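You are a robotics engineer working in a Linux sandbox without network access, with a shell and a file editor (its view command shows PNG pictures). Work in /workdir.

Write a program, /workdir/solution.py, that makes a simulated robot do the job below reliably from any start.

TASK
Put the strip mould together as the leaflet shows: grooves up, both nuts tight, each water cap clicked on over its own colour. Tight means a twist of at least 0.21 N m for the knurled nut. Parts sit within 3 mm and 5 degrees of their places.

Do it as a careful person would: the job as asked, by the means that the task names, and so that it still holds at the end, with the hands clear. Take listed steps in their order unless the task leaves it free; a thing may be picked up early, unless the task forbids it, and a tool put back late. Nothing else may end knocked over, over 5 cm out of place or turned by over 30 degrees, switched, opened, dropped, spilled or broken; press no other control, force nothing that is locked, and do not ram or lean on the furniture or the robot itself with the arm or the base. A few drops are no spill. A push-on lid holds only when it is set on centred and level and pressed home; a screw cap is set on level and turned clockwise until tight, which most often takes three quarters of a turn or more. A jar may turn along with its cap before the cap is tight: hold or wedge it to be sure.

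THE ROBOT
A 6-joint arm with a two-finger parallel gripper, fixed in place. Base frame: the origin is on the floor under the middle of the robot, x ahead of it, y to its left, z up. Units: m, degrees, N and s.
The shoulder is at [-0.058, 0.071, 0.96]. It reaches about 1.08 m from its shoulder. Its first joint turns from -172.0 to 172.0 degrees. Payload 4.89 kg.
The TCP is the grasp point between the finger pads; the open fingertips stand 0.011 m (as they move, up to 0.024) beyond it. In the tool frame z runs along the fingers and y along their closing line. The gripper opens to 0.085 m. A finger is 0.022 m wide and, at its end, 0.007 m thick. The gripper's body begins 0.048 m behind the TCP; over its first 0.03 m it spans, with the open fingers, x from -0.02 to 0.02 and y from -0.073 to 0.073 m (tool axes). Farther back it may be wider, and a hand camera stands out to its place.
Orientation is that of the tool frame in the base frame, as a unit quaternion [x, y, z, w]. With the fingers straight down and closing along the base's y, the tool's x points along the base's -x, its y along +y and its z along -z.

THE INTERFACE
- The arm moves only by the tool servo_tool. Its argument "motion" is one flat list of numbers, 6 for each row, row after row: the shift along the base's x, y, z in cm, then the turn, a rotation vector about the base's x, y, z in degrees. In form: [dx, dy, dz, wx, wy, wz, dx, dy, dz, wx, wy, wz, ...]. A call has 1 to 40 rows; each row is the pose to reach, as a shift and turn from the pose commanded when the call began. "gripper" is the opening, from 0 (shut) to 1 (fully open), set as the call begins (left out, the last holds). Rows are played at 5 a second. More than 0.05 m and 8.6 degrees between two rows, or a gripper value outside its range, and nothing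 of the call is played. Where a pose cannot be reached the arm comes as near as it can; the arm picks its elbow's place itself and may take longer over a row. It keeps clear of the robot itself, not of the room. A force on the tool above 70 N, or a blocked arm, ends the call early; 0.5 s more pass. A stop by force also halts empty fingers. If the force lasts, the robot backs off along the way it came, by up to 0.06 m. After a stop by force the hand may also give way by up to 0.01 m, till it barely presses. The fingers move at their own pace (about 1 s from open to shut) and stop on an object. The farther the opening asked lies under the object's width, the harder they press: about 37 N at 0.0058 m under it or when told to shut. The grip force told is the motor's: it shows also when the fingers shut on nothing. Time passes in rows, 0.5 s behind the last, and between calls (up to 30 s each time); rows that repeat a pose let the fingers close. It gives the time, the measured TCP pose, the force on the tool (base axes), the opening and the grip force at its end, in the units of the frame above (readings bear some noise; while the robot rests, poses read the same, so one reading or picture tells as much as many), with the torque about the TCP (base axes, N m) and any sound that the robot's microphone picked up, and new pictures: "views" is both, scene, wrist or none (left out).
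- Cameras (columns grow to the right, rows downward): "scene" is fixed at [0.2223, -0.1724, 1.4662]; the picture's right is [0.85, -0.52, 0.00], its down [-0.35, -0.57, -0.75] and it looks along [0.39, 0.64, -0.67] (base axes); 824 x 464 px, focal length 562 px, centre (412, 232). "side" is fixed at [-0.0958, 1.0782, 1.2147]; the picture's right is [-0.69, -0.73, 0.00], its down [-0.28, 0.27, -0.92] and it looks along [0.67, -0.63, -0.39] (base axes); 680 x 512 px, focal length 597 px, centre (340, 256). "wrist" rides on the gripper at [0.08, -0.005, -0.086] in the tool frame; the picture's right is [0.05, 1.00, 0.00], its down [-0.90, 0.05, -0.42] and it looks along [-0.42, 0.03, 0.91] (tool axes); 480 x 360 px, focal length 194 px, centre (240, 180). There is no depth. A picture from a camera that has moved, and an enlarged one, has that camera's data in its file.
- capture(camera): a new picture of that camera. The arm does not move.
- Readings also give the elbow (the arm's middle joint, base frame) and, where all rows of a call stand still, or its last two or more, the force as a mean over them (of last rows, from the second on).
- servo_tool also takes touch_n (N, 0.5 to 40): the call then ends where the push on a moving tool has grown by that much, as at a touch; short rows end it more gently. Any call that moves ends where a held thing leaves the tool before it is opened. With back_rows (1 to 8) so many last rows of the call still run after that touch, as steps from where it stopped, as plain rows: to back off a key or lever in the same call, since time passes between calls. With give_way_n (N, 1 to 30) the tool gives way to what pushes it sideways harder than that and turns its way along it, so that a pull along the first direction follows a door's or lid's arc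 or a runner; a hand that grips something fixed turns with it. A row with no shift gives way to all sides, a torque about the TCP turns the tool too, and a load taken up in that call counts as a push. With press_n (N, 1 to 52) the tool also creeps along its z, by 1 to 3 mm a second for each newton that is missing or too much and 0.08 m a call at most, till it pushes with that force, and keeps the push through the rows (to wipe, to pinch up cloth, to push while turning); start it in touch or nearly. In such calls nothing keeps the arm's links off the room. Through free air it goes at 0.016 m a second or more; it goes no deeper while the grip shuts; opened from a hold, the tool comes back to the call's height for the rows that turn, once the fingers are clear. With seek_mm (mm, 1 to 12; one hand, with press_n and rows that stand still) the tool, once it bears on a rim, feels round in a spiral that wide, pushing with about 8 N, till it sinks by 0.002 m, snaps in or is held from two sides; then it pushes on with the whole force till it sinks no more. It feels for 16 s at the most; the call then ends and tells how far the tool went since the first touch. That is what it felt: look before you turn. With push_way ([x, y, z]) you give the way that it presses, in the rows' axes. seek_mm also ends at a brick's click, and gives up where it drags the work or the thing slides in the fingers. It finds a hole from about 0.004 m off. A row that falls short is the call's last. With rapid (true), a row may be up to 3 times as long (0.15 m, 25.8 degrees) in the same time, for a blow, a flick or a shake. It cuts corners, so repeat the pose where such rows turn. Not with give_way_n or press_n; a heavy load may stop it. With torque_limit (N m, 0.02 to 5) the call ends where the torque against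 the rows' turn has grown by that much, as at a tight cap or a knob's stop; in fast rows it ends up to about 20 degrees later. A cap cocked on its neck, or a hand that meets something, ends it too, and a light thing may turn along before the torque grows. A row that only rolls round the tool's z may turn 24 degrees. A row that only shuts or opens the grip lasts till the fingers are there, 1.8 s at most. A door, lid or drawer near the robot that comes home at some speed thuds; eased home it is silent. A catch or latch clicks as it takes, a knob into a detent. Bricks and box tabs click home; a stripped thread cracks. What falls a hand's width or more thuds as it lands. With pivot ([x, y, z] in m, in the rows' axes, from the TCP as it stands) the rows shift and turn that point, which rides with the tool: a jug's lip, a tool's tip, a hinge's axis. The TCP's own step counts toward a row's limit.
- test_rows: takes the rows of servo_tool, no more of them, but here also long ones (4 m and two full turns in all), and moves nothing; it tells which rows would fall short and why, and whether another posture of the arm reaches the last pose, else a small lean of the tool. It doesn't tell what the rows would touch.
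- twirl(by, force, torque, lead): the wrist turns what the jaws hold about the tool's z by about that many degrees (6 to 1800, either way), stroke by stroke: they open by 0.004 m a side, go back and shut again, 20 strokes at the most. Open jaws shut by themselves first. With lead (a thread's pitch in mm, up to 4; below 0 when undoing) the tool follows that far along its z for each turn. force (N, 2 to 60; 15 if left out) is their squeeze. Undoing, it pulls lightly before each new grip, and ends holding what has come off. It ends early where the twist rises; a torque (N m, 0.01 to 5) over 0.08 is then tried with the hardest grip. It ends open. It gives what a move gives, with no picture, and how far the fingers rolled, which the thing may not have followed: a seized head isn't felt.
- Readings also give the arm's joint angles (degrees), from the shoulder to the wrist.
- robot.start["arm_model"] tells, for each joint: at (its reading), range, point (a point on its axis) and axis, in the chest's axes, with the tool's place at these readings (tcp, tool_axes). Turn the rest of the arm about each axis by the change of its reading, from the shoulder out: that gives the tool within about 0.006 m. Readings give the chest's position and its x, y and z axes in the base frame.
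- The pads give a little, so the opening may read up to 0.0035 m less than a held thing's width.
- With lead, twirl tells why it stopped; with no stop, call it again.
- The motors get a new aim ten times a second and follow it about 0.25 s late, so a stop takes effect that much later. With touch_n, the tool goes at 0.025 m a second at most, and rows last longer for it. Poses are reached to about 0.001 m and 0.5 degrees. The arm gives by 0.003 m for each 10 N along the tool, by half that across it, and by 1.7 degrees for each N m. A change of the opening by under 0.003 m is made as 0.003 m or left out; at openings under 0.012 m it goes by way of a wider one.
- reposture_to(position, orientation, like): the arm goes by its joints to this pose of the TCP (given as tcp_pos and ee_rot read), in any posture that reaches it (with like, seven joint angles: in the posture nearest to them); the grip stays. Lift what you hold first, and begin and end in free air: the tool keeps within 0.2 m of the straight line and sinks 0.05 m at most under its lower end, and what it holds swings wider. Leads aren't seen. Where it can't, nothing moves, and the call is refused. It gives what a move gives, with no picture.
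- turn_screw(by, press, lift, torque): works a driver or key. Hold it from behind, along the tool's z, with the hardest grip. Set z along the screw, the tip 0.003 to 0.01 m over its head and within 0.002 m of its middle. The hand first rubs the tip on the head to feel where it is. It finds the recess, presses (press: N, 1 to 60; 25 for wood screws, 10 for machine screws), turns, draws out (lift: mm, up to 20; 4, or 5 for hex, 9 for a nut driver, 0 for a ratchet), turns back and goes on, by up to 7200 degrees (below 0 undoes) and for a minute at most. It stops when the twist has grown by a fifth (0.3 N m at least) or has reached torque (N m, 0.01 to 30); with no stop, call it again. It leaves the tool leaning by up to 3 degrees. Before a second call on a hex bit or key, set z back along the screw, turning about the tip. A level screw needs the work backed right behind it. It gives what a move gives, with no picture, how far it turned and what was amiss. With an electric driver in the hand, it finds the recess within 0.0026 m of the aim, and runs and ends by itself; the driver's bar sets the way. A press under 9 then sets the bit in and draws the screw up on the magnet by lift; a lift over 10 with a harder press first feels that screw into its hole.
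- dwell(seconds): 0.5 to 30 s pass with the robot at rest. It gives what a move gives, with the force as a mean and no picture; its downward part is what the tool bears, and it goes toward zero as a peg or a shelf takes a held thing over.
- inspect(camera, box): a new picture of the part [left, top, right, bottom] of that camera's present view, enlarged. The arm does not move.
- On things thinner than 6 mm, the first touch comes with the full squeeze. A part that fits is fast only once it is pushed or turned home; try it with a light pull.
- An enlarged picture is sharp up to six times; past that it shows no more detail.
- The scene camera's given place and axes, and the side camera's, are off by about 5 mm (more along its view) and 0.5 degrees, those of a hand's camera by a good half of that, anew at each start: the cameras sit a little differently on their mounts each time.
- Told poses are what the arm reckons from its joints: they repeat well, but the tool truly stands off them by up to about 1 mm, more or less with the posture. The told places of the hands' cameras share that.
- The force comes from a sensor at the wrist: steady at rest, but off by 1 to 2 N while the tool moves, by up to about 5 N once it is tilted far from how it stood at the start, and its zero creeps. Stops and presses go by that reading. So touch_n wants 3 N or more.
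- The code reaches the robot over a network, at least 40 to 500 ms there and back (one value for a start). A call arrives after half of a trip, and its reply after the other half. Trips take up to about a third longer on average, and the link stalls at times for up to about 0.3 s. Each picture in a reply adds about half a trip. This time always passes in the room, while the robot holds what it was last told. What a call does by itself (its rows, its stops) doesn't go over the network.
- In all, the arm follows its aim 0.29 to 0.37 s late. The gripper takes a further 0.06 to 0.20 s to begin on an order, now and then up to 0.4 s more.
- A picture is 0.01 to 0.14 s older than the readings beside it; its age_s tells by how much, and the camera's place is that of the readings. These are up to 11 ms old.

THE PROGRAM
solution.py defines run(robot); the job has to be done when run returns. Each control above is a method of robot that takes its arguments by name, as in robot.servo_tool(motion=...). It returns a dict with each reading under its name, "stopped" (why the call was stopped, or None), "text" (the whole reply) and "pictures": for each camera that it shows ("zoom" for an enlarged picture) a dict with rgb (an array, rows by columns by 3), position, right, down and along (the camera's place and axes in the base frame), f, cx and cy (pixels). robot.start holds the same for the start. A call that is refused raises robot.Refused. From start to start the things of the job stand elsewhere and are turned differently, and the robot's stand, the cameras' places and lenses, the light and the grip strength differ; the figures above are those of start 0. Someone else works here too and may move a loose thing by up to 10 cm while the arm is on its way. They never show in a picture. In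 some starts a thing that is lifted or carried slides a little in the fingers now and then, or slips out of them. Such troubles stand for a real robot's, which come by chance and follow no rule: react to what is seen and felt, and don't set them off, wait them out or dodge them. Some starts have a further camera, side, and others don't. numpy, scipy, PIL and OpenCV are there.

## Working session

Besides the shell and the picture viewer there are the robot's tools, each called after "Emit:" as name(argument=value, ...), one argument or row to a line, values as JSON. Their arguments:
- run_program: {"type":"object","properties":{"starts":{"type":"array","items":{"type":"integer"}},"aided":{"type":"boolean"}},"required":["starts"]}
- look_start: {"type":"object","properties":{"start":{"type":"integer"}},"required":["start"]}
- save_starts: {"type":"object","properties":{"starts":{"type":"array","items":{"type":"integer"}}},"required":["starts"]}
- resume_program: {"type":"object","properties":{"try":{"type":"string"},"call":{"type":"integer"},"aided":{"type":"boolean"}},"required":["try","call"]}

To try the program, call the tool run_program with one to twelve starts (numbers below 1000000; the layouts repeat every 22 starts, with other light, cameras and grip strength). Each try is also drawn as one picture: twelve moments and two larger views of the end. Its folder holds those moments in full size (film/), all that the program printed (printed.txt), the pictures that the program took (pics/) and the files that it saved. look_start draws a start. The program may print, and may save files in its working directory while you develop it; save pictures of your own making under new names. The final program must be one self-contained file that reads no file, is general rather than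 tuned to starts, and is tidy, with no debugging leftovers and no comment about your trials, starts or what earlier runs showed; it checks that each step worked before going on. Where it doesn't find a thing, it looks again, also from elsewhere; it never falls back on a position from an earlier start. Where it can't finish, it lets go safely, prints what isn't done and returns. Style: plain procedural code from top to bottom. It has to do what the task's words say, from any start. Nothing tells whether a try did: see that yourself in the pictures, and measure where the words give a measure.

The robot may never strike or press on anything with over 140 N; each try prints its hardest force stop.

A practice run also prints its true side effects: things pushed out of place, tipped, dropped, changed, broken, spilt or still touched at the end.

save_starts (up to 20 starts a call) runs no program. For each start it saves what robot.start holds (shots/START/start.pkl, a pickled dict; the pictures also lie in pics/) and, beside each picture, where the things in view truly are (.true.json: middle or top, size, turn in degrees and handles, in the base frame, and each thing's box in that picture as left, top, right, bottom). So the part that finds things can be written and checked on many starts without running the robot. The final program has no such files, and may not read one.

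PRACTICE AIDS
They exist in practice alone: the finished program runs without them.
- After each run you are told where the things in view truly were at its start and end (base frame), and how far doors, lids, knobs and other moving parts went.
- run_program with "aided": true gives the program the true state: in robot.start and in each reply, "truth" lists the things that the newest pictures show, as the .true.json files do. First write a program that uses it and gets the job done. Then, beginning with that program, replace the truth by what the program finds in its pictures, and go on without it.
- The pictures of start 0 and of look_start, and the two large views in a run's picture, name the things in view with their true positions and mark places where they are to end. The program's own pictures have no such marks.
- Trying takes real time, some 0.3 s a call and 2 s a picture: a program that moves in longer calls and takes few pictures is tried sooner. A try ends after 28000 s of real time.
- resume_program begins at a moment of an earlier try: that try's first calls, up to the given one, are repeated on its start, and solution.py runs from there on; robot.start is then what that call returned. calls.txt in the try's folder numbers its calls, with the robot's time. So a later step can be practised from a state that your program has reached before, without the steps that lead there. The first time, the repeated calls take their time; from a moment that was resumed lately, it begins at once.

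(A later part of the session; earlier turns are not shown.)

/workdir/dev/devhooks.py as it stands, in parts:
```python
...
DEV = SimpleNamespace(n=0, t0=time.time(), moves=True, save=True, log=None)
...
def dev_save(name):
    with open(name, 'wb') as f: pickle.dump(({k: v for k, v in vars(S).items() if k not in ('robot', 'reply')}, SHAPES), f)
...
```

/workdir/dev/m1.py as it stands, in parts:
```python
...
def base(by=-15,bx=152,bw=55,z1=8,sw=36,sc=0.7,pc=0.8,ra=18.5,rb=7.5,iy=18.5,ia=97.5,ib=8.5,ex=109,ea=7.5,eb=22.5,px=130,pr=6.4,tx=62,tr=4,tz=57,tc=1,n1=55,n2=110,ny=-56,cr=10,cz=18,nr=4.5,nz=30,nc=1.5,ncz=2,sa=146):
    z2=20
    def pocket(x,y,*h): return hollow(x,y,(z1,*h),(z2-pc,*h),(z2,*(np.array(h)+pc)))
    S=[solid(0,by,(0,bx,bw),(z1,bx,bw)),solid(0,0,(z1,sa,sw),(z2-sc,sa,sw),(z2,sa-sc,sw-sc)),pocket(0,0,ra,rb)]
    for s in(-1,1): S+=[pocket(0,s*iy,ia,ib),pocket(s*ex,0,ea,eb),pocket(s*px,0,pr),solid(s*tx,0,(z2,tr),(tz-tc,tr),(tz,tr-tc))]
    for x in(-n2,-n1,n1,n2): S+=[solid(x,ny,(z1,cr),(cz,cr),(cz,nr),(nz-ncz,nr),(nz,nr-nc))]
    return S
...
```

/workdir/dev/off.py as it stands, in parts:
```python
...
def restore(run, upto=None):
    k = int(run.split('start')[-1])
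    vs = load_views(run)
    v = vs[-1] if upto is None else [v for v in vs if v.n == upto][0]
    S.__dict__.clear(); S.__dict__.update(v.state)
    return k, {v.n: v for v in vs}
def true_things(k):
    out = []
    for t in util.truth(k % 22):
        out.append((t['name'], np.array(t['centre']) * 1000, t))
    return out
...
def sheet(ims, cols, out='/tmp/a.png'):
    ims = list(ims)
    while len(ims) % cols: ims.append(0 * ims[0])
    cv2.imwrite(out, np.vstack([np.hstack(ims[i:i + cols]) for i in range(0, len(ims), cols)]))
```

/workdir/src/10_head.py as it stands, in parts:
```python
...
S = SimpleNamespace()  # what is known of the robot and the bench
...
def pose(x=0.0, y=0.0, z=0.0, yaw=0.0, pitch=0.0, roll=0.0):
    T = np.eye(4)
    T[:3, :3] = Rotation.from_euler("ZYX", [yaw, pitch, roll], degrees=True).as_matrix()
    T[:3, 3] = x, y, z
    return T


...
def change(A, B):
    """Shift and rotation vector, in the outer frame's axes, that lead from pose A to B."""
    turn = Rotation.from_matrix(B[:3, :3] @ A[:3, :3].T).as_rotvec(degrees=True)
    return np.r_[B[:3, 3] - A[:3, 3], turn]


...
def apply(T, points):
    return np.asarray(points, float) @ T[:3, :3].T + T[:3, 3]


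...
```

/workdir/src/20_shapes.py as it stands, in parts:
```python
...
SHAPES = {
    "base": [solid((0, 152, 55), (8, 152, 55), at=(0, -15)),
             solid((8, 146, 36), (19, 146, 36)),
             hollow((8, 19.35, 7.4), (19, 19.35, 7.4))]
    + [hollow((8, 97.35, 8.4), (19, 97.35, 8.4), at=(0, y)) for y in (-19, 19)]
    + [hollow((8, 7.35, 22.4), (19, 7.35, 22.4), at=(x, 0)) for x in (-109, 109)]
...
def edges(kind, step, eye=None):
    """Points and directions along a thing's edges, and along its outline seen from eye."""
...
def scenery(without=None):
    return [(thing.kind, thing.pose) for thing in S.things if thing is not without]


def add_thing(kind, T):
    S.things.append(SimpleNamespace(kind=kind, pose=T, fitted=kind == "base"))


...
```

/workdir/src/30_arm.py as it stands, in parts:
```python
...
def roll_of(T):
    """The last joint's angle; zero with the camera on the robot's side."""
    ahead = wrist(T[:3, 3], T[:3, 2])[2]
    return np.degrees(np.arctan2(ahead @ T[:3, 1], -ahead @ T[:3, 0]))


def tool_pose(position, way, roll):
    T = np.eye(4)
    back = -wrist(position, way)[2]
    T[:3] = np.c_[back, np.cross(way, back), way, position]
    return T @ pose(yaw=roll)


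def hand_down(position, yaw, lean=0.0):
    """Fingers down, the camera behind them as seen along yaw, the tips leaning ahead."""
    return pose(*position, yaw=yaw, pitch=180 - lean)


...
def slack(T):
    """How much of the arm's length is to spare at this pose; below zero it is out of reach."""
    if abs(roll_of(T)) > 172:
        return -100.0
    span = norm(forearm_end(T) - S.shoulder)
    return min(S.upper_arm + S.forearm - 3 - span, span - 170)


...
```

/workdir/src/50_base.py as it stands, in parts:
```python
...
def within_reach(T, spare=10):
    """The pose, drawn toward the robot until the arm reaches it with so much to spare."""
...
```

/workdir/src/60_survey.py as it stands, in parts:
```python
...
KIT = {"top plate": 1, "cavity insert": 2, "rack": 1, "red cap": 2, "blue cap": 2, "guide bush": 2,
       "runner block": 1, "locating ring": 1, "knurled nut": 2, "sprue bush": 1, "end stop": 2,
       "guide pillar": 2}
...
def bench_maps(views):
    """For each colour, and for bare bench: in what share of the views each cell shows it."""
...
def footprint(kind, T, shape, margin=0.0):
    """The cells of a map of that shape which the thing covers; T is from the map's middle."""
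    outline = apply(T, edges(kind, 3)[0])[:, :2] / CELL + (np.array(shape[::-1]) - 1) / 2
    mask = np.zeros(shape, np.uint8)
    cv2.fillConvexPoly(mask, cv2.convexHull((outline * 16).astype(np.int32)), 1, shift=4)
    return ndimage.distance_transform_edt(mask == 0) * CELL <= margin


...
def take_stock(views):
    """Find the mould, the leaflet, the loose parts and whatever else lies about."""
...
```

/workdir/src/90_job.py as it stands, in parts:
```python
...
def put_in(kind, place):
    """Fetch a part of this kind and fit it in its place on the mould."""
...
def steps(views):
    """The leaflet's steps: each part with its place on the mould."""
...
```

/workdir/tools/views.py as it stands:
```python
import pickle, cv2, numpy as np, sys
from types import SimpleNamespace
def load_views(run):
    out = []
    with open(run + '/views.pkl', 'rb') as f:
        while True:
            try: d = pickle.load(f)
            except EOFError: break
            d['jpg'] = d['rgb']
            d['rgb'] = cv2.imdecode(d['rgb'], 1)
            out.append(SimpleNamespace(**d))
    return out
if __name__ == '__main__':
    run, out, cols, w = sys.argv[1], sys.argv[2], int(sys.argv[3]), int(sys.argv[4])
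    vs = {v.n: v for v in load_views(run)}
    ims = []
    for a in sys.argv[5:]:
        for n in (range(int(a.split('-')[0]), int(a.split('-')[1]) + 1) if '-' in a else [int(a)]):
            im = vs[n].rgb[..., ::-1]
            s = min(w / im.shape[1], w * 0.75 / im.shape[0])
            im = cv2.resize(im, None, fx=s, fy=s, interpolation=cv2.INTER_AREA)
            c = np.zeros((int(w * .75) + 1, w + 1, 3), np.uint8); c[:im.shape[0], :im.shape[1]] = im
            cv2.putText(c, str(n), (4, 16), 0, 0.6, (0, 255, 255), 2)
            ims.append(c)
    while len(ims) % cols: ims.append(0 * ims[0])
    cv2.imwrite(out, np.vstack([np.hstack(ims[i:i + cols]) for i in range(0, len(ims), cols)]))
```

```bash
cd /workdir && cat src/70_ways.py src/80_grip.py src/90_job.py
```

```text
# ---------------------------------------------------------------- keeping clear

def surface(kind):
    """Points all over a thing's skin, in its own frame."""
    if kind not in S.skins:
        box, step = corners(kind), 8 if kind == "leaflet" else 2.5
        axes = [np.linspace(a, b, int((b - a) / step) + 2) for a, b in zip(box[0], box[-1])]
        grid = np.stack(np.meshgrid(*axes), -1).reshape(-1, 3)
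        gap = outside(kind, grid)
        S.skins[kind] = np.vstack([grid[(gap < 0.01) & (gap > -step)], edges(kind, step)[0]])
    return S.skins[kind]


def obstacles(without=None):
    return cKDTree(np.vstack([S.clutter] + [apply(T, surface(kind)) for kind, T in scenery(without)]))


def clearance(poses, width, tree, load=()):
    """The least gap between the robot, with the points of its load, and all else."""
    balls = [robot_balls(T, width) for T in poses]
    balls += [np.c_[apply(T, load), np.zeros(len(load))] for T in poses if len(load)]
    balls = np.vstack(balls)
    nearest = tree.query(balls[:, :3], distance_upper_bound=70)[0]
    return (np.minimum(nearest, balls[:, 2] - S.table + 6) - balls[:, 3]).min()


def before_leaflet(T):
    """The pose, drawn forward to where the hand turns clear of the leaflet."""
    card = things("leaflet")[0].pose
    back = np.cross([0, 0, 1], card[:3, 0])
    return pose(*-back * max(0, (T[:3, 3] - card[:3, 3]) @ back + 150)) @ T


def travel(goal, width=None):
    """Go to goal by the lowest way on which the robot and its load keep clear."""
    tree = obstacles(S.held)
    load = apply(S.grip, edges(S.held.kind, 6)[0]) if S.held else ()
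    opening = max(S.width, width or 0)

    def is_clear(rows, gap):
        rows = [T for A, B in zip(rows, rows[1:]) for T in line(A, B, 14)]
        return min(map(slack, rows)) > -1 and clearance(rows, opening, tree, load) > gap

    gaps = [min(6, clearance([T], opening, tree, load)) - 2 for T in (S.aim, goal)]
    lowest = S.table + 110
    if S.held:
        lowest = S.table + 27 + max(T[2, 3] - apply(T, load)[:, 2].min() for T in (S.aim, goal))
    lowest = max(S.aim[2, 3], goal[2, 3], lowest)
    for rise in (0, 10, 20, 30, 45, 60, 80, 120):
        up, over = (within_reach(raised(T, lowest + rise - T[2, 3]), 0) for T in (S.aim, goal))
        if not (is_clear([S.aim, up], gaps[0]) and is_clear([goal, over], gaps[1])):
            continue
        for stops in ([], [before_leaflet(up)], [before_leaflet(over)],
                      [before_leaflet(up), before_leaflet(over)]):
            stops = [up] + stops + [over]
            rows = [up] + [T for A, B in zip(stops, stops[1:]) for T in swing(A, B)]
            if is_clear(rows, 10):
                dev('travel rise', rise, 'stops', len(stops))  #dev
                if not play(line(S.aim, up, 20) + rows + line(over, goal, 20) + [goal], width):
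                    raise Trouble("the arm was stopped on its way")
                return
    raise Trouble("there is no clear way")


# ---------------------------------------------------------------- gripping

# Height of the fingertips over a part's foot when it is held for putting in.
GRIP_HEIGHT = {"runner block": 13.5, "cavity insert": 15, "end stop": 13.5, "guide pillar": 35,
               "top plate": 1.5, "guide bush": 12.5, "sprue bush": 12.5, "locating ring": 1.5,
               "knurled nut": 4, "red cap": 4, "blue cap": 4}
EITHER_WAY_UP = ("end stop", "guide pillar", "top plate", "locating ring")


def grips(kind, T, lean=0.0, height=None, shift=0.0):
    """Hand poses, each with the width it shuts on, that take the thing lying at T."""
    centre, skin = apply(T, middle(kind)), apply(T, edges(kind, 2)[0])
    height = GRIP_HEIGHT[kind] * S.scale if height is None else height
    height += T[2, 3] - resting(kind, T)[2, 3] + 11 * abs(np.sin(np.radians(lean)))
    level_axis = T[:3, 0 if abs(T[2, 2]) > 0.99 or not is_round(kind) and abs(T[2, 0]) < 0.9 else 2]
    found = []
    for yaw in heading(level_axis) + np.arange(0, 360, 15 if is_round(kind, T) else 90):
        H = hand_down(apply(pose(*centre[:2], height, yaw), [shift, 0, 0]), yaw, lean)
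        width = np.ptp(skin @ H[:3, 1])
        if width < 70:
            found.append((H @ pose(z=-tip_length(width)), width))
    return found


def bite(kind, grip, width):
    """How far the pads reach over the thing when it sits so in the hand."""
    skin = apply(grip, surface(kind))
    touched = skin[(abs(skin[:, 1]) > width / 2 - 1) & (abs(skin[:, 0]) < 11) & (skin[:, 2] < tip_length(width))]
    return norm(np.ptp(touched[:, [0, 2]], axis=0)) if len(touched) else 0.0


def room_for(H, width, tree):
    """How freely the hand, so far open, comes to H and leaves it; below zero if it cannot."""
    way = [H, H @ pose(z=-15), H @ pose(z=-50), raised(H, 20), raised(H, 42)]
    return clearance(way, width, tree) if all(slack(T) > 1 for T in way) else -100.0


def ease(H, width, tree):
    """A mark for a hand pose: room counts most, then an unwound wrist."""
    room = room_for(H, width, tree)
    return min(room, 8) - abs(roll_of(H)) / 100 if room > 0.5 else -np.inf


def picture_of(kind, T, margin):
    box = corners(kind)
    return look(apply(T, box + np.sign(box - middle(kind)) * margin), 1 if extent(kind).max() < 100 else 4)


def is_there(thing, reach):
    """Look at a thing where it is thought to be; if it is there, take over its exact pose."""
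    kind, T, others = thing.kind, thing.pose, scenery(thing)
    views = [picture_of(kind, T, reach)]
    T = search(kind, turned(kind, T, reach / 2, 7), views, reach, 0.75, others)[0]
    T, score = fit(kind, T, views, [3, 3, 0, 0, 0, 0 if is_round(kind, T) else 5], others, 1)
    dev('there', kind, score, change(inv(S.base) @ thing.pose, inv(S.base) @ T).round(2))  #dev
    if score > 0.28:
        thing.pose = T
    return score > 0.28


def sight_load():
    """See how the part sits in the fingers."""
    kind, axes, others = S.held.kind, S.hand[:3, :3], scenery(S.held)
    T = S.hand @ S.grip
    views = [picture_of(kind, T, 5)]
    spin = 0 if is_round(kind, S.grip) else 1
    kept, kept_score = fit(kind, T, views, [0.5, 0.5, 0.02, 0.5, 0.05, spin], others, 0.5, axes)
    pads = S.hand @ pose(z=tip_length(S.width) - 5)
    guesses = [pads @ pose(pitch=tilt) @ inv(pads) @ T
               for tilt in np.linspace(-1, 1, 13) * (24 if extent(kind).max() < 100 else 9)]
    T = search(kind, guesses, views, 9, 0.75, others, axes.T[[0, 2]])[0]
    T, score = fit(kind, T, views, [2, 1, 3, 1, 4, spin], others, 1, axes)
    dev('load', kind, kept_score, change(S.grip, inv(S.hand) @ kept).round(2), score, change(S.grip, inv(S.hand) @ T).round(2))  #dev
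    if max(score, kept_score) < 0.28:
        raise Trouble(f"the {kind} is not seen in the fingers")
    S.grip = inv(S.hand) @ (T if score > kept_score + 0.12 else kept)


def pick(thing, H, width, skew=0.0):
    """Take the thing with the hand at H, or skewed from there to gain reach."""
    kind, wanted = thing.kind, inv(H) @ thing.pose
    about = pose(*apply(wanted, middle(kind)) * [0, 0, 1])
    skewed = about @ pose(roll=skew) @ inv(about)
    travel(H @ skewed @ pose(z=-50), width + 12 + abs(skew) / 3)
    if not is_there(thing, 6):
        raise Trouble(f"the {kind} is not where it was")
    H = thing.pose @ inv(wanted) @ skewed
    if not slide(H, step=5, touch_n=6):
        raise Trouble("the fingers met something")
    play([H], width=0)
    if abs(S.width - width + 1) > 3.5:
        let_go(12)
        raise Trouble(f"the fingers did not shut on the {kind}")
    grip = inv(S.hand @ inv(skewed)) @ thing.pose
    grip[1, 3] -= apply(grip, middle(kind))[1]
    if not skew:
        thing.pose = S.hand @ grip
        is_there(thing, 2)
        grip = inv(S.hand) @ thing.pose
    S.held, S.grip = thing, grip
    dev('grip', S.width - width, change(wanted, S.grip).round(2))  #dev
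    if not slide(raised(S.aim, 18 if kind == "guide pillar" else 8), step=4):
        raise Trouble(f"the {kind} did not come along")


def let_go(by=8):
    play([S.aim], width=S.width + by)
    if S.held:
        S.held.pose = S.hand @ S.grip
    S.held = None


def back_off(by=45):
    slide(within_reach(S.aim @ pose(z=-by), 0), step=12, rest=1)


def free_spot(thing, rest, grip, width):
    """The nearest pose on the bench where the held thing can be left, and gripped again with ease."""
    kind, tree = thing.kind, obstacles(thing)
    spots = apply(raised(S.bench, -7), cells()[::8, ::8].reshape(-1, 3))
    spots = spots[(Delaunay(S.ground).find_simplex(spots[:, :2]) >= 0)
                  & (tree.query(spots + [0, 0, 7])[0] > 32)]
    skin = edges(kind, 6)[0]
    for spot in sorted(spots, key=lambda spot: norm(spot - thing.pose[:3, 3])):
        if slack(tool_pose(spot + [0, 0, 100], np.array([0, 0, -1]), 0)) < 12:
            continue
        rated = []
        for yaw in range(0, 360, 20):
            T = pose(*spot, yaw) @ rest
            points = apply(T, skin)
            inside = Delaunay(S.ground).find_simplex((points[:, :2] + spot[:2]) / 2).min() >= 0
            if inside and tree.query(points)[0].min() > 10 and room_for(T @ inv(grip), width + 10, tree) > 5:
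                rated.append((abs(roll_of(T @ inv(grip)) - roll_of(thing.pose @ inv(grip))), T))
        for _, T in sorted(rated, key=lambda entry: entry[0]):
            if any(room_for(H, w + 12, tree) > 6 for H, w in grips(kind, T)):
                return T
    raise Trouble("there is no free spot on the bench")


def set_down(T):
    """Stand the held part on the bench at T."""
    thing = S.held
    travel(raised(T, 27) @ inv(S.grip))
    sight_load()
    slide(raised(T, 24) @ inv(S.grip))
    slide(raised(T, -1.5) @ inv(S.grip), step=3, touch_n=5)
    if (S.hand @ S.grip)[2, 3] > T[2, 3] + 5:
        raise Trouble(f"the {thing.kind} met something")
    let_go(10)
    thing.pose = T
    back_off()


def bring_round(thing):
    """Set a part that lies too far out, hemmed in or on the wrong face down anew."""
    kind, T, tree = thing.kind, thing.pose, obstacles(thing)
    upright = T[2, 2] > 0.99
    shifts = (0, -15, -30) if extent(kind).max() > 100 else (0, 4, 8, -4)
    for lean, skew, shift in sorted(
            product(range(-48, 49, 8), (0, 8, -8, 16, -16, 24, -24), shifts),
            key=lambda way: (way[0] / 30) ** 2 + abs(way[1]) / 8 + (way[2] / 20) ** 2):
        height = 1.5 + 0.3 * abs(skew)
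        rated = []
        for H, width in grips(kind, T, lean, height, shift * np.sign(lean)):
            grip = inv(H) @ T
            about = pose(*apply(grip, middle(kind)) * [0, 0, 1])
            mark = ease(H @ about @ pose(roll=skew) @ inv(about), width + 12 + abs(skew) / 3, tree)
            if mark > -np.inf and bite(kind, grip, width) > 5:
                tipped = T if upright else H @ pose(pitch=90 * np.sign(lean)) @ grip
                if upright or abs(lean) >= 40 and tipped[2, 2] > T[2, 2] + 0.5:
                    rated.append((mark, H, width, resting(kind, tipped)))
        for mark, H, width, rest in sorted(rated, key=lambda entry: -entry[0]):
            balls = hand_balls(width)
            if (apply(rest @ inv(T) @ H, balls[:, :3])[:, 2] - balls[:, 3]).min() > 1:
                spot = free_spot(thing, rest, inv(H) @ T, width)
                dev('bring', kind, lean, skew, shift, mark, roll_of(H), (inv(S.base) @ T)[:2, 3].round(), (inv(S.base) @ spot)[:2, 3].round())  #dev
                pick(thing, H, width, skew)
                return set_down(spot)
    raise Trouble(f"the {kind} cannot be gripped")


# ---------------------------------------------------------------- putting in

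# How far a part goes down from where it first meets its guide, and how far short of its
# seat it may stop and yet be caught by the guide.
TRAVEL = {"runner block": (12, 9), "cavity insert": (12, 9.5), "end stop": (12, 9), "guide pillar": (12, 6),
          "top plate": (35, 12), "guide bush": (34, 7.5), "sprue bush": (11, 7.5), "locating ring": (11, 6.5),
          "knurled nut": (15, 12), "red cap": (12, 7), "blue cap": (12, 7)}


def direct_plan(kind, seat):
    """The loose part and the grip with which it goes straight to its seat, if there is one."""
    for lean in (0,) if kind == "knurled nut" else (0, 6, -6, 12, -12):
        plans = []
        for thing in things(kind):
            if thing.fitted or thing.pose[2, 2] < 0.99:
                continue
            tree = obstacles(thing)
            early = 9 if kind == "cavity insert" else 2
            starts = [(ease(H, w + 12, tree), H, w) for H, w in grips(kind, thing.pose, lean)]
            ends = [(ease(raised(H, early), w + 8, tree), H, w) for H, w in grips(kind, seat, lean)]
            for (first, H, width), (second, goal, other_width) in product(starts, ends):
                if first + second > -np.inf and abs(width - other_width) < 2:
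                    plans.append((first + second, thing, H, width, goal @ inv(H) @ thing.pose))
        if plans:
            dev('plan', lean, max(plan[0] for plan in plans))  #dev
            return max(plans, key=lambda plan: plan[0])[1:]


def sight_base(point):
    """See exactly where the mould is, round a point of it."""
    view = look(point + np.array(list(product((-70, 70), (-70, 70), (0,)))), 4)
    S.held.pose = S.hand @ S.grip
    others = scenery(S.things[0])
    T = search("base", [S.base], [view], 3, 0.75, others)[0]
    T, score = fit("base", T, [view], [2, 2, 0.02, 0, 0, 0.3], others, 1)
    dev('base', score, change(np.eye(4), inv(S.base) @ T).round(2))  #dev
    if score < 0.28:
        raise Trouble("the mould is not where it was")
    move_base(raised(T, S.table - T[2, 3]))


def lower_in(place):
    """Lower the held part into its place on the mould; returns how far short it stopped."""
    kind = S.held.kind
    depth, caught = np.array(TRAVEL[kind]) * S.scale
    for nudge in ((0, 0), (0, 0), (1.2, 0), (-1.2, 0), (0, 1.2), (0, -1.2), (2.4, 0), (-2.4, 0)):
        sight_load()
        sight_base((S.base @ place)[:3, 3])
        goal = S.base @ place @ inv(S.grip) @ pose(*nudge)
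        end = -2.0
        if kind == "cavity insert":  # a finger comes down over the runner block
            end = S.table + 30.5 * S.scale - apply(goal, [0, 0, tip_length(S.width)])[2] + 11 * abs(goal[2, 0])
        slide(raised(goal, depth + 3))
        slide(raised(goal, end), step=2, touch_n=10)
        short = S.hand[2, 3] - goal[2, 3]
        dev('LOWERED', kind, nudge, change(inv(S.base) @ goal, inv(S.base) @ S.hand).round(2))  #dev
        if short < caught:
            return short
        slide(raised(goal, depth + 5), step=6, rest=1)
    raise Trouble(f"the {kind} does not go in")


def press(thing, force):
    """Press a part down with the fingertips; returns how high it then stands over its seat."""
    width = {"guide bush": 16, "locating ring": 27}.get(thing.kind, 0) * S.scale
    top = apply(thing.pose, [0, 0, corners(thing.kind)[:, 2].max() + 0.4])
    tree = obstacles(thing)
    yaws = heading(thing.pose[:, 0]) + np.arange(0, 360, 15 if is_round(thing.kind) else 180)
    H = max((hand_down(top + [0, 0, 0.1 * abs(lean)], yaw, lean) @ pose(z=-tip_length(width))
             for yaw in yaws for lean in (0, 6, -6, 12, -12)),
            key=lambda H: ease(raised(H, 8), width, tree) - norm(change(S.aim, H)[3:]) / 100 - 50 * abs(H[2, 0]))
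    back_off(35)
    play(swing(S.aim, raised(H, 22)) + [raised(H, 22)] * 3, width)
    slide(raised(H, -1 - force / 3), step=2, touch_n=force)
    height = S.hand[2, 3] - H[2, 3]
    dev('PRESSED', thing.kind, force, height, S.clicked)  #dev
    slide(raised(H, 12), step=6)
    return height


def tighten():
    """Run the nut down its stud until it takes the twist."""
    for _ in range(7):
        note(S.robot.twirl(by=1800, force=20, torque=0.35, lead=1.5))
        S.aim, S.steady = S.hand.copy(), 0
        dev_move([S.aim], {})  #dev
        if S.reply["stopped"]:
            break
    S.held = None
    return "torque asked for" in S.reply["text"]


def is_seated(thing):
    """Whether the picture shows the part down in its seat."""
    kind, others = thing.kind, scenery(thing)
    views = [picture_of(kind, thing.pose, 6)]
    T = search(kind, [raised(thing.pose, z) for z in range(0, 16)], views, 0.75, 0.75, others)[0]
    T, score = fit(kind, T, views, [0.05, 0.05, 5, 0, 0, 0 if is_round(kind) else 1], others, 1)
    dev('seated', kind, score, change(inv(S.base) @ thing.pose, inv(S.base) @ T).round(2))  #dev
    return score > 0.3 and abs(T[2, 3] - thing.pose[2, 3]) < 2


def put_in(kind, place):
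    """Fetch a part of this kind and fit it in its place on the mould."""
    plan = direct_plan(kind, S.base @ place)
    for _ in range(3):
        loose = [thing for thing in things(kind) if not thing.fitted]
        if plan is None and loose:
            bring_round(min(loose, key=lambda thing: norm(thing.pose[:3, 3] - S.shoulder)))
            plan = direct_plan(kind, S.base @ place)
    if plan is None:
        raise Trouble(f"no {kind} is at hand")
    thing, H, width, seat = plan
    place = inv(S.base) @ seat
    pick(thing, H, width)
    travel(raised(seat, TRAVEL[kind][0] * S.scale + 8) @ inv(S.grip))
    S.clicked = False
    short = lower_in(place)
    done = True
    if kind == "knurled nut":
        done = tighten()
    else:
        let_go()
    thing.pose = S.base @ place
    if kind.endswith("cap"):
        for force in (25, 38, 52):
            if not S.clicked:
                press(thing, force)
        done = S.clicked
    elif kind != "knurled nut" and short > 1.5:
        done = any(press(thing, force) < 1.2 for force in (15, 30, 45))
    back_off()
    if not (is_seated(thing) and done):
        raise Trouble(f"the {kind} is not home")
    thing.fitted = True


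def steps(views):
    """The leaflet's steps: each part with its place on the mould."""
    places = [("runner block", 0, 0, 8), ("cavity insert", 0, 19, 8), ("cavity insert", 0, -19, 8),
              ("end stop", -109, 0, 8), ("end stop", 109, 0, 8),
              ("guide pillar", -130, 0, 8), ("guide pillar", 130, 0, 8), ("top plate", 0, 0, 30),
              ("guide bush", -130, 0, 31), ("guide bush", 130, 0, 31), ("sprue bush", 0, 0, 31),
              ("locating ring", 0, 0, 42), ("knurled nut", -62, 0, 42), ("knurled nut", 62, 0, 42)]
    for x, y in NIPPLES:
        collar = apply(S.base, [apply(pose(x, y, 18, yaw), [7, 0, 0]) * S.scale for yaw in range(0, 360, 30)])
        red, _, blue = np.median([sample(view.rgb, project(view, collar))
                                  for view in nearest_views(views, collar[0], 3)], axis=(0, 1))
        places.append(("red cap" if red > blue else "blue cap", x, y, 18.5))
    return [(kind, pose(*np.array(at) * S.scale, yaw=90 * (kind == "end stop"))) for kind, *at in places]


def get_clear():
    """After a mishap: leave what is still held on the bench and lift the hand."""
    if S.held and S.width > 5:
        slide(within_reach(raised(S.aim, 10), 0))
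        set_down(free_spot(S.held, resting(S.held.kind, pose()), S.grip, S.width))
    else:
        S.held = None
        back_off(30)


def run(robot):
    begin(robot)
    find_base()
    calibrate()
    views = survey()
    take_stock(views)
    dev_save('stock.pkl')  #dev
    to_do = steps(views)
    to_do = dev_steps(to_do)  #dev
    mishaps = 0
    while to_do and mishaps < 3:
        try:
            devlog('=====', to_do[0][0], to_do[0][1][:2, 3].round())  #dev
            if mishaps:
                get_clear()
                take_stock(survey())
            put_in(*to_do[0])
            to_do, mishaps = to_do[1:], 0
        except Trouble as trouble:
            devlog('TROUBLE', trouble)  #dev
            mishaps += 1
    if to_do:
        print("Not done:", ", ".join(kind for kind, _ in to_do))
    else:
        travel(within_reach(S.base @ hand_down([0, -100, 200], 90)))
```

```bash
cd /workdir && cat dev/devhooks.py dev/off.py dev/t3.py; ls dev runs
```

```text
import pickle, time, traceback, sys
np.set_printoptions(suppress=True, precision=2, linewidth=200)
DEV = SimpleNamespace(n=0, t0=time.time(), moves=True, save=True, log=None)
def devlog(*a):
    if DEV.log is None: DEV.log = open('dev.log', 'a')
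    print(*a, file=DEV.log, flush=True)
def dev(*a):
    devlog('  ', *[round(float(x), 3) if isinstance(x, (float, np.floating)) else x for x in a])
STD = ('clock', 'tcp_pos', 'ee_rot', 'wrist_force', 'torque', 'width', 'grip_force', 'joint angles', 'elbow', 'chest position', 'chest axes', 'mean force', "joints allow a turn about the tool's z of")
def dev_move(batch, options):
    r = S.reply
    extra = [l[:220] for l in r['text'].split('\n') if l.split(':')[0] not in STD]
    B = inv(S.base) if hasattr(S, 'base') else np.eye(4)
    devlog('      mv t=%.0f n=%d' % (r['clock'], len(batch)), {k: (round(v, 3) if isinstance(v, float) else v) for k, v in options.items()}, 'p', (B @ S.hand)[:3, 3].round(1), 'err', change(B @ batch[-1], B @ S.hand).round(2), 'F', (B[:3, :3] @ S.force).round(1), 'T', (B[:3, :3] @ r['torque']).round(2), 'w %.1f g %.0f' % (S.width, r['grip_force']), *extra)
def dev_view(view):
    DEV.n += 1
    view.n = DEV.n
    if DEV.save:
        d = dict(vars(view)); d['rgb'] = cv2.imencode('.jpg', view.rgb, [cv2.IMWRITE_JPEG_QUALITY, 97, cv2.IMWRITE_JPEG_SAMPLING_FACTOR, cv2.IMWRITE_JPEG_SAMPLING_FACTOR_444])[1]
        d['state'] = dev_state()
        with open('views.pkl', 'ab') as f: pickle.dump(d, f)
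    devlog('      view', DEV.n, view.rgb.shape[:2], 'f', round(view.f), 'real %.0f' % (time.time() - DEV.t0))
def dev_state():
    return {k: v for k, v in vars(S).items() if k not in ('robot', 'lens', 'reply', 'views', 'clutter', 'bare', 'tree', 'ground', 'skins')}

def dev_save(name):
    with open(name, 'wb') as f: pickle.dump(({k: v for k, v in vars(S).items() if k not in ('robot', 'reply')}, SHAPES), f)
def dev_load(robot, name):
    d, sh = pickle.load(open(name, 'rb'))
    S.__dict__.update(d); SHAPES.update(sh); S.robot = robot; note(robot.start)
def dev_steps(to_do):
    return [s for s in to_do if not (DEV.skip_nuts and s[0] == 'knurled nut')]
DEV.skip_nuts = False
"""offline harness: exec(open('dev/off.py').read())"""
import glob, sys, pickle, json
sys.path.insert(0, '/workdir/tools')
from views import load_views
import util
for _f in sorted(glob.glob('/workdir/src/[1-9]*.py')):
    exec(compile(open(_f).read(), _f, 'exec'))
exec(open('/workdir/dev/devhooks.py').read())
def devlog(*a): print(*a)
def restore(run, upto=None):
    k = int(run.split('start')[-1])
    vs = load_views(run)
    v = vs[-1] if upto is None else [v for v in vs if v.n == upto][0]
    S.__dict__.clear(); S.__dict__.update(v.state)
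    return k, {v.n: v for v in vs}
def true_things(k):
    out = []
    for t in util.truth(k % 22):
        out.append((t['name'], np.array(t['centre']) * 1000, t))
    return out
def overlay(view, things, scale=1.0, crop=None):
    im = view.rgb[..., ::-1].copy()
    im = cv2.resize(im, None, fx=scale, fy=scale, interpolation=cv2.INTER_CUBIC)
    for kind, T in things:
        p, w = visible_edges(kind, T, view, [], 1.5)
        for u in (project(view, apply(T, p)) + 0.5) * scale - 0.5:
            cv2.circle(im, tuple((u * 16).round().astype(int)), 6, (0, 255, 0), -1, cv2.LINE_AA, 4)
    return im
def crop_overlay(view, kind, T, size=600, extra=(), margin=12, draw=True):
    px = project(view, apply(T, corners(kind)))
    c = (px.min(0) + px.max(0)) / 2; h = np.ptp(px, axis=0).max() / 2 + margin
    s = size / (2 * h)
    M = np.array([[s, 0, -(c[0] - h) * s], [0, s, -(c[1] - h) * s]])
    im = cv2.warpAffine(view.rgb[..., ::-1].copy(), M, (size, size), flags=cv2.INTER_CUBIC)
    if draw:
      for kk, TT in [(kind, T), *extra]:
        p, w = visible_edges(kk, TT, view, [o for o in [(kind, T), *extra] if o[1] is not TT], max(0.7, 7 / (s * pixels_per_mm(view, T[:3, 3]))))
        for u in project(view, apply(TT, p)) * s + M[:, 2]:
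            if abs(u).max() < 2000: cv2.circle(im, tuple((u * 16).round().astype(int)), 8, (0, 255, 0), -1, cv2.LINE_AA, 4)
    cv2.putText(im, str(getattr(view, 'n', '')), (3, 14), 0, 0.5, (0, 255, 255))
    return im
def sheet(ims, cols, out='/tmp/a.png'):
    ims = list(ims)
    while len(ims) % cols: ims.append(0 * ims[0])
    cv2.imwrite(out, np.vstack([np.hstack(ims[i:i + cols]) for i in range(0, len(ims), cols)]))
exec(open('/workdir/dev/off.py').read())
LOG=[]
def dev(*a): LOG.append(a)
for run in sys.argv[1:]:
    k, vs = restore(run)
    views = [vs[n] for n in sorted(vs)[-7:]]
    t0=time.time(); LOG.clear()
    maps=take_stock(views)
    print(run, 'time %.1f'%(time.time()-t0), len(S.things))
    for kind,c in list(KIT.items())[7:]:
        r=sorted([(round(float(a[2]),2),round(float(a[1]),2),round(float(a[4]),2)) for a in LOG if a[0]==kind],key=lambda r:-r[0]-0.3*r[1])
        print('  ',kind,r[:c],'|',r[c:c+2])
    for name,c,t in true_things(k):
        kind=name.replace(' water','')
        if kind in KIT:
            d=min([norm(th.pose[:2,3]-c[:2]) for th in S.things if th.kind==kind],default=999)
            if d>1.6: print('   MISS',kind,round(d,1),apply(inv(S.bench),c).round())
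dev:
cal0.pkl
devhooks.py
e1.py
e2.py
e3.py
e4.py
e5.py
e6.py
explib.py
geo.py
m1.py
m2.py
off.py
t1.py
t2.py
t3.py

runs:
002_start0
004_start0
005_start0
006_start0
008_start0
008_start1
008_start2
009_start12
009_start15
009_start17
009_start3
009_start6
009_start8
010_start10
```

```bash
cd /workdir && mkdir -p cache && cat > dev/mkstock.py <<'EOF'
exec(open('/workdir/dev/off.py').read())
def dev(*a):
    if str(a[0]).startswith(('STOCK','follow')): print(*a)
for run_ in sys.argv[1:]:
    k, vs = restore(run_)
    views = [vs[n] for n in sorted(vs)[-7:]]
    S.things, S.skins, S.held = [], {}, None
    S.clicked, S.steady, S.surveys, S.ground = False, 1, 1, []
    S.table, S.bench = S.base[2, 3], S.base @ pose(-40)
    add_thing('base', S.base)
    t0 = time.time()
    take_stock(views)
    S.to_do = steps(views)
    print(run_, time.time() - t0, [s[0] for s in S.to_do[-4:]])
    dev_save('/workdir/cache/stock%d.pkl' % k)
EOF
(python3 dev/mkstock.py runs/008_start0 runs/008_start1 runs/008_start2 runs/009_start12 runs/009_start15 > /tmp/o1.txt 2>&1 &  python3 dev/mkstock.py runs/009_start17 runs/009_start3 runs/009_start6 runs/009_start8 > /tmp/o2.txt 2>&1; wait); cat /tmp/o1.txt /tmp/o2.txt
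```

```text
follow base 0.6957520601933745 [ 0.02 -0.25  0.    0.    0.    0.01]
STOCK lacking {} [('guide bush', np.float64(0.0)), ('sprue bush', np.float64(0.0))]
runs/008_start0 27.955745935440063 ['blue cap', 'red cap', 'blue cap', 'red cap']
follow base 0.768065162391611 [0.16 0.03 0.   0.   0.   0.03]
STOCK lacking {} []
runs/008_start1 23.52623963356018 ['blue cap', 'red cap', 'blue cap', 'red cap']
follow base 0.7407906353744808 [-0.04  0.17  0.    0.    0.    0.02]
STOCK lacking {} []
runs/008_start2 23.13180637359619 ['blue cap', 'red cap', 'blue cap', 'red cap']
follow base 0.7197819042825817 [-0.24  0.36  0.    0.    0.   -0.01]
STOCK lacking {} []
runs/009_start12 21.920470237731934 ['blue cap', 'red cap', 'blue cap', 'red cap']
follow base 0.7118435422118906 [-0.39  0.32  0.    0.    0.   -0.01]
STOCK lacking {} []
runs/009_start15 20.985928297042847 ['blue cap', 'red cap', 'blue cap', 'red cap']
follow base 0.7157264833957917 [-0.04  0.34  0.    0.    0.   -0.  ]
STOCK lacking {} []
runs/009_start17 21.447380542755127 ['blue cap', 'red cap', 'blue cap', 'red cap']
follow base 0.7151765872037548 [-0.24  0.18  0.    0.    0.    0.  ]
STOCK lacking {} []
runs/009_start3 22.541247606277466 ['blue cap', 'red cap', 'blue cap', 'red cap']
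follow base 0.6662062246997307 [-0.16  0.12  0.    0.    0.   -0.02]
STOCK lacking {} []
runs/009_start6 23.180719137191772 ['blue cap', 'red cap', 'blue cap', 'red cap']
follow base 0.7198605340721539 [ 0.02 -0.04  0.    0.    0.   -0.01]
STOCK lacking {} []
runs/009_start8 22.877872467041016 ['blue cap', 'red cap', 'blue cap', 'red cap']
```

```bash
cd /workdir && cat > dev/t3.py <<'EOF'
exec(open('/workdir/dev/off.py').read())
LOG=[]
def dev(*a): LOG.append(a)
for run_ in sys.argv[1:]:
    k, vs = restore(run_)
    views = [vs[n] for n in sorted(vs)[-7:]]
    S.things, S.skins, S.held = [], {}, None
    S.clicked, S.steady, S.surveys, S.ground = False, 1, 1, []
    S.table, S.bench = S.base[2, 3], S.base @ pose(-40)
    add_thing('base', S.base)
    t0=time.time(); LOG.clear()
    take_stock(views)
    print(run_, 'time %.1f'%(time.time()-t0), len(S.things))
    for kind,c in list(KIT.items())[5:]:
        r=sorted([(round(float(a[2]),2),round(float(a[1]),2),round(float(a[4]),2), tuple(a[3])) for a in LOG if a[0]==kind],key=lambda r:-r[0]-0.3*r[1])
        print('  ',kind,r[:c],'|',r[c:c+2])
    for name,c,t in true_things(k):
        kind=name.replace(' water','')
        if kind in KIT:
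            d=min([norm(th.pose[:2,3]-c[:2]) for th in S.things if th.kind==kind],default=999)
            if d>1.6: print('   MISS',kind,round(d,1),apply(inv(S.bench),c).round())
    maps=bench_maps(views)
    im=np.dstack([maps['plain'],maps['brass'],1-maps['bare']])*255
    im=im.astype(np.uint8)
    for kind,T in scenery():
        m=footprint(kind,inv(S.bench)@T,im.shape[:2],1).astype(np.uint8)
        cv2.drawContours(im,cv2.findContours(m,0,2)[0],-1,(255,255,255),1)
    cv2.imwrite('/tmp/a.png',cv2.resize(im[::-1],None,fx=2,fy=2))
EOF
python3 dev/t3.py runs/008_start0 | sed 's/np.float64//g'
```

```text
runs/008_start0 time 27.1 21
   guide bush [(0.7, 0.74, 0.84, ((327.0), (84.0))), (0.35, 0.4, 0.31, ((329.0), (-240.0)))] | [(0.16, 0.71, 0.34, ((423.0), (-159.0))), (0.17, 0.16, 0.27, ((423.0), (-160.0)))]
   runner block [(0.51, 0.88, 0.6, ((423.0), (-151.0)))] | [(0.21, 0.2, 0.15, ((413.0), (-141.0))), (0.17, 0.19, 0.21, ((435.0), (-160.0)))]
   locating ring [(0.67, 0.94, 0.81, ((239.0), (-211.0)))] | [(0.22, 0.84, 0.46, ((-248.0), (35.0))), (0.19, 0.74, 0.36, ((137.0), (-205.0)))]
   knurled nut [(0.69, 0.8, 0.78, ((-242.0), (36.0))), (0.61, 0.78, 0.67, ((139.0), (-200.0)))] | [(0.21, 0.72, 0.27, ((-375.0), (35.0))), (0.19, 0.73, 0.29, ((-349.0), (59.0)))]
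   sprue bush [(0.36, 0.63, 0.45, ((-590.0), (-67.0)))] | [(0.3, 0.64, 0.4, ((-583.0), (-35.0))), (0.29, 0.59, 0.38, ((-488.0), (2.0)))]
   end stop [(0.6, 0.73, 0.64, ((342.0), (-103.0))), (0.58, 0.68, 0.54, ((-248.0), (-151.0)))] | [(0.58, 0.54, 0.41, ((-248.0), (-151.0))), (0.25, 0.76, 0.38, ((-399.0), (-90.0)))]
   guide pillar [] | []
   MISS guide bush 11.2 [ 340. -240.   11.]
   MISS sprue bush 1014.9 [ 409. -242.   12.]
```

View /tmp/a.png

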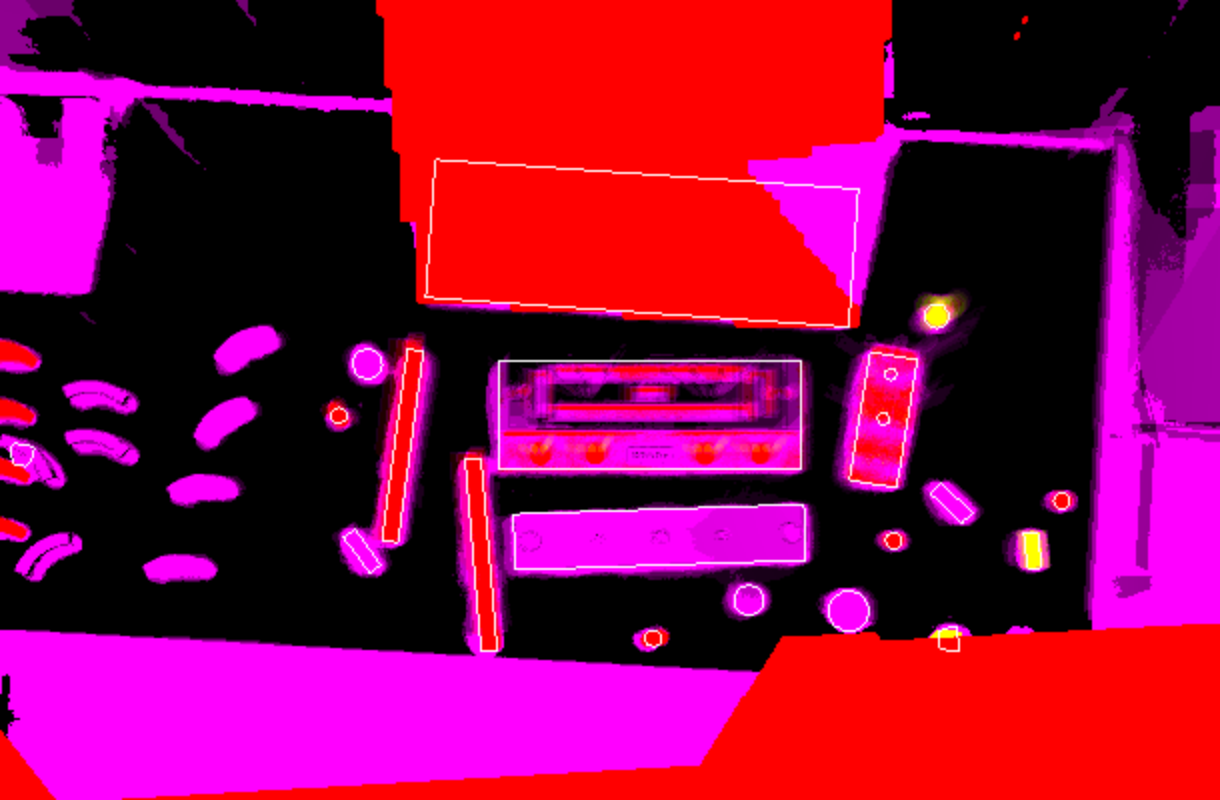

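```bash
cd /workdir && cat > dev/t4.py <<'EOF'
"""planner test with a kinematic stand-in"""
exec(open('/workdir/dev/off.py').read())
VERB = '-v' in sys.argv
def dev(*a):
    if VERB or a[0] in ('bring',) or (a[0]=='plan' and a[1]): print('   ', *[round(float(x),2) if isinstance(x,(float,np.floating)) else x for x in a])
def play(poses, width=None, **options):
    for T in poses:
        if slack(T) < -2.5: print('      OUT OF REACH', round(slack(T),1), round(roll_of(T)), [f.name for f in traceback.extract_stack()[-4:-1]]); break
    prev = S.aim
    for T in poses:
        v = change(prev, T); prev = T
        assert norm(v[:3]) <= 50 and norm(v[3:]) <= 8.6, v
    DEV.rows += len(poses) + 4
    S.aim = poses[-1].copy(); S.hand = S.aim.copy()
    if width is not None: S.width = width if width > 0 else DEV.w
    S.clicked = True
    return True
_pick = pick
def pick(thing, H, width, skew=0.0):
    DEV.w = width - 1
    _pick(thing, H, width, skew)
    DEV.w = 0
def is_there(thing, reach): return True
def sight_load(): pass
def sight_base(p): pass
def is_seated(t): return True
def tighten():
    S.aim = tool_pose(S.aim[:3,3] - [0,0,9], S.aim[:3,2], 100); S.hand = S.aim.copy(); S.held = None; S.width += 8
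    return True
for k in [int(a) for a in sys.argv[1:] if a.isdigit()]:
    d, sh = pickle.load(open('/workdir/cache/stock%d.pkl' % k, 'rb'))
    S.__dict__.clear(); S.__dict__.update(d); SHAPES.update(sh)
    DEV.rows = 0; DEV.w = 0
    print('LAYOUT', k)
    for kind, place in S.to_do:
        t0 = time.time()
        try:
            put_in(kind, place)
        except Trouble as t:
            print('  TROUBLE', kind, place[:2,3].round(), t, [f.name for f in traceback.extract_tb(t.__traceback__)[1:]])
            S.held = None; S.aim = within_reach(S.base @ hand_down([0,-100,200],90)); S.hand = S.aim.copy()
        if time.time() - t0 > 4 or VERB: print('  ', kind, 'time %.1f' % (time.time() - t0))
    print('  rows', DEV.rows)
EOF
(python3 dev/t4.py 0 1 2 3 6 > /tmp/o1.txt 2>&1 &  python3 dev/t4.py 8 12 15 17 > /tmp/o2.txt 2>&1; wait); cat /tmp/o1.txt /tmp/o2.txt
```

```text
LAYOUT 0
    bring cavity insert -24 0 0 6.69 -131.32 [-247.  -46.] [-201.  -95.]
    plan 12 9.45
    plan 6 15.99
    plan 6 13.42
    bring guide bush 40 0 0 6.81 -118.68 [ 288. -240.] [ 295. -223.]
  TROUBLE sprue bush [0. 0.] the sprue bush cannot be gripped ['put_in', 'bring_round']
    bring knurled nut 32 0 0 7.92 -7.59 [-283.   36.] [-185.  -79.]
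    bring red cap -32 0 0 6.55 144.79 [-311.  -16.] [-217. -111.]
  rows 2180
LAYOUT 1
    bring locating ring -40 0 4 6.3 -170.03 [-312.  132.] [-201.   17.]
  rows 1986
LAYOUT 2
    bring cavity insert -32 16 -15 6.51 -143.96 [-396.   54.] [-281.  -63.]
  rows 1973
LAYOUT 3
    bring end stop -24 0 0 6.35 -165.39 [-429.   31.] [-361.  -47.]
  rows 1938
LAYOUT 6
    plan 6 10.73
    bring end stop -8 0 0 6.37 -162.64 [-313.   51.] [-265.   17.]
    bring guide bush -24 0 0 6.65 135.06 [-329.  104.] [-249.   33.]
    bring knurled nut -32 0 0 6.31 168.97 [-378.  126.] [-265.   17.]
  rows 2177
LAYOUT 8
    bring cavity insert -16 8 0 6.95 -102.02 [-393. -125.] [-313. -127.]
  TROUBLE end stop [110.   0.] the end stop cannot be gripped ['put_in', 'bring_round']
  rows 1872
LAYOUT 12
    bring cavity insert -16 0 0 6.51 -149.25 [-275.   65.] [-217.   17.]
    bring end stop -8 0 0 6.45 155.41 [-422. -102.] [-345. -111.]
    plan 6 2.03
    bring end stop -24 0 0 6.49 -150.96 [-429.  -47.] [-329.  -79.]
    plan 6 5.28
    plan 6 15.76
  rows 2229
LAYOUT 15
    bring end stop 40 0 0 7.92 7.7 [-298.  167.] [-233.   33.]
  rows 1931
LAYOUT 17
    bring runner block -24 0 0 6.56 144.4 [-421.  -69.] [-185.  -63.]
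    bring cavity insert -24 0 0 6.35 -165.35 [-320.   36.] [-265.  -47.]
    bring blue cap -8 0 -4 0.27 104.81 [232. 164.] [247. 113.]
  TROUBLE blue cap [ 54. -55.] there is no clear way ['put_in', 'bring_round', 'pick', 'pick', 'travel']
  rows 1923
```

```bash
cd /workdir && cat > dev/plot.py <<'EOF'
exec(open('/workdir/dev/off.py').read())
def topmap(k=None, extra=(), s=0.6):
    if k is not None:
        d, sh = pickle.load(open('/workdir/cache/stock%d.pkl' % k, 'rb'))
        S.__dict__.clear(); S.__dict__.update(d); SHAPES.update(sh)
    W, H = int(1300*s), int(800*s)
    im = np.full((H, W, 3), 255, np.uint8)
    B = inv(S.base)
    px = lambda p: (apply(B, p)[..., :2] * [s, -s] + [W/2, H/2]).round().astype(np.int32)
    for p in px(S.clutter): cv2.circle(im, tuple(p), 1, (200,200,200), -1)
    for kind, T in scenery():
        cv2.polylines(im, [cv2.convexHull(px(apply(T, edges(kind,3)[0])))], True, (0,0,0), 1)
        cv2.putText(im, kind.split()[-1][:5], tuple(px(T[:3,3]) + [8,0]), 0, 0.35, (0,0,200))
    a = np.radians(np.arange(0,360,1))
    lim=[]
    for t in a:
        r = max(r for r in range(600,1000,4) if slack(tool_pose(np.r_[S.shoulder[:2] + r*np.array([np.cos(t),np.sin(t)]), S.table+40], np.array([0,0,-1.]),0))>0) if not lim else lim[0][1]
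        lim.append((np.r_[S.shoulder[:2] + r*np.array([np.cos(t),np.sin(t)]),S.table], r))
    cv2.polylines(im, [px(np.array([l[0] for l in lim]))], True, (255,0,0), 1)
    cv2.putText(im, str(k), (5,20), 0, 0.6, (0,0,0))
    return im
if __name__ == '__main__' and sys.argv[0].endswith('plot.py'):
    sheet([topmap(int(k)) for k in sys.argv[1:]], 2)
EOF
python3 dev/plot.py 8 17 12 2
```

```text
(no output)
```

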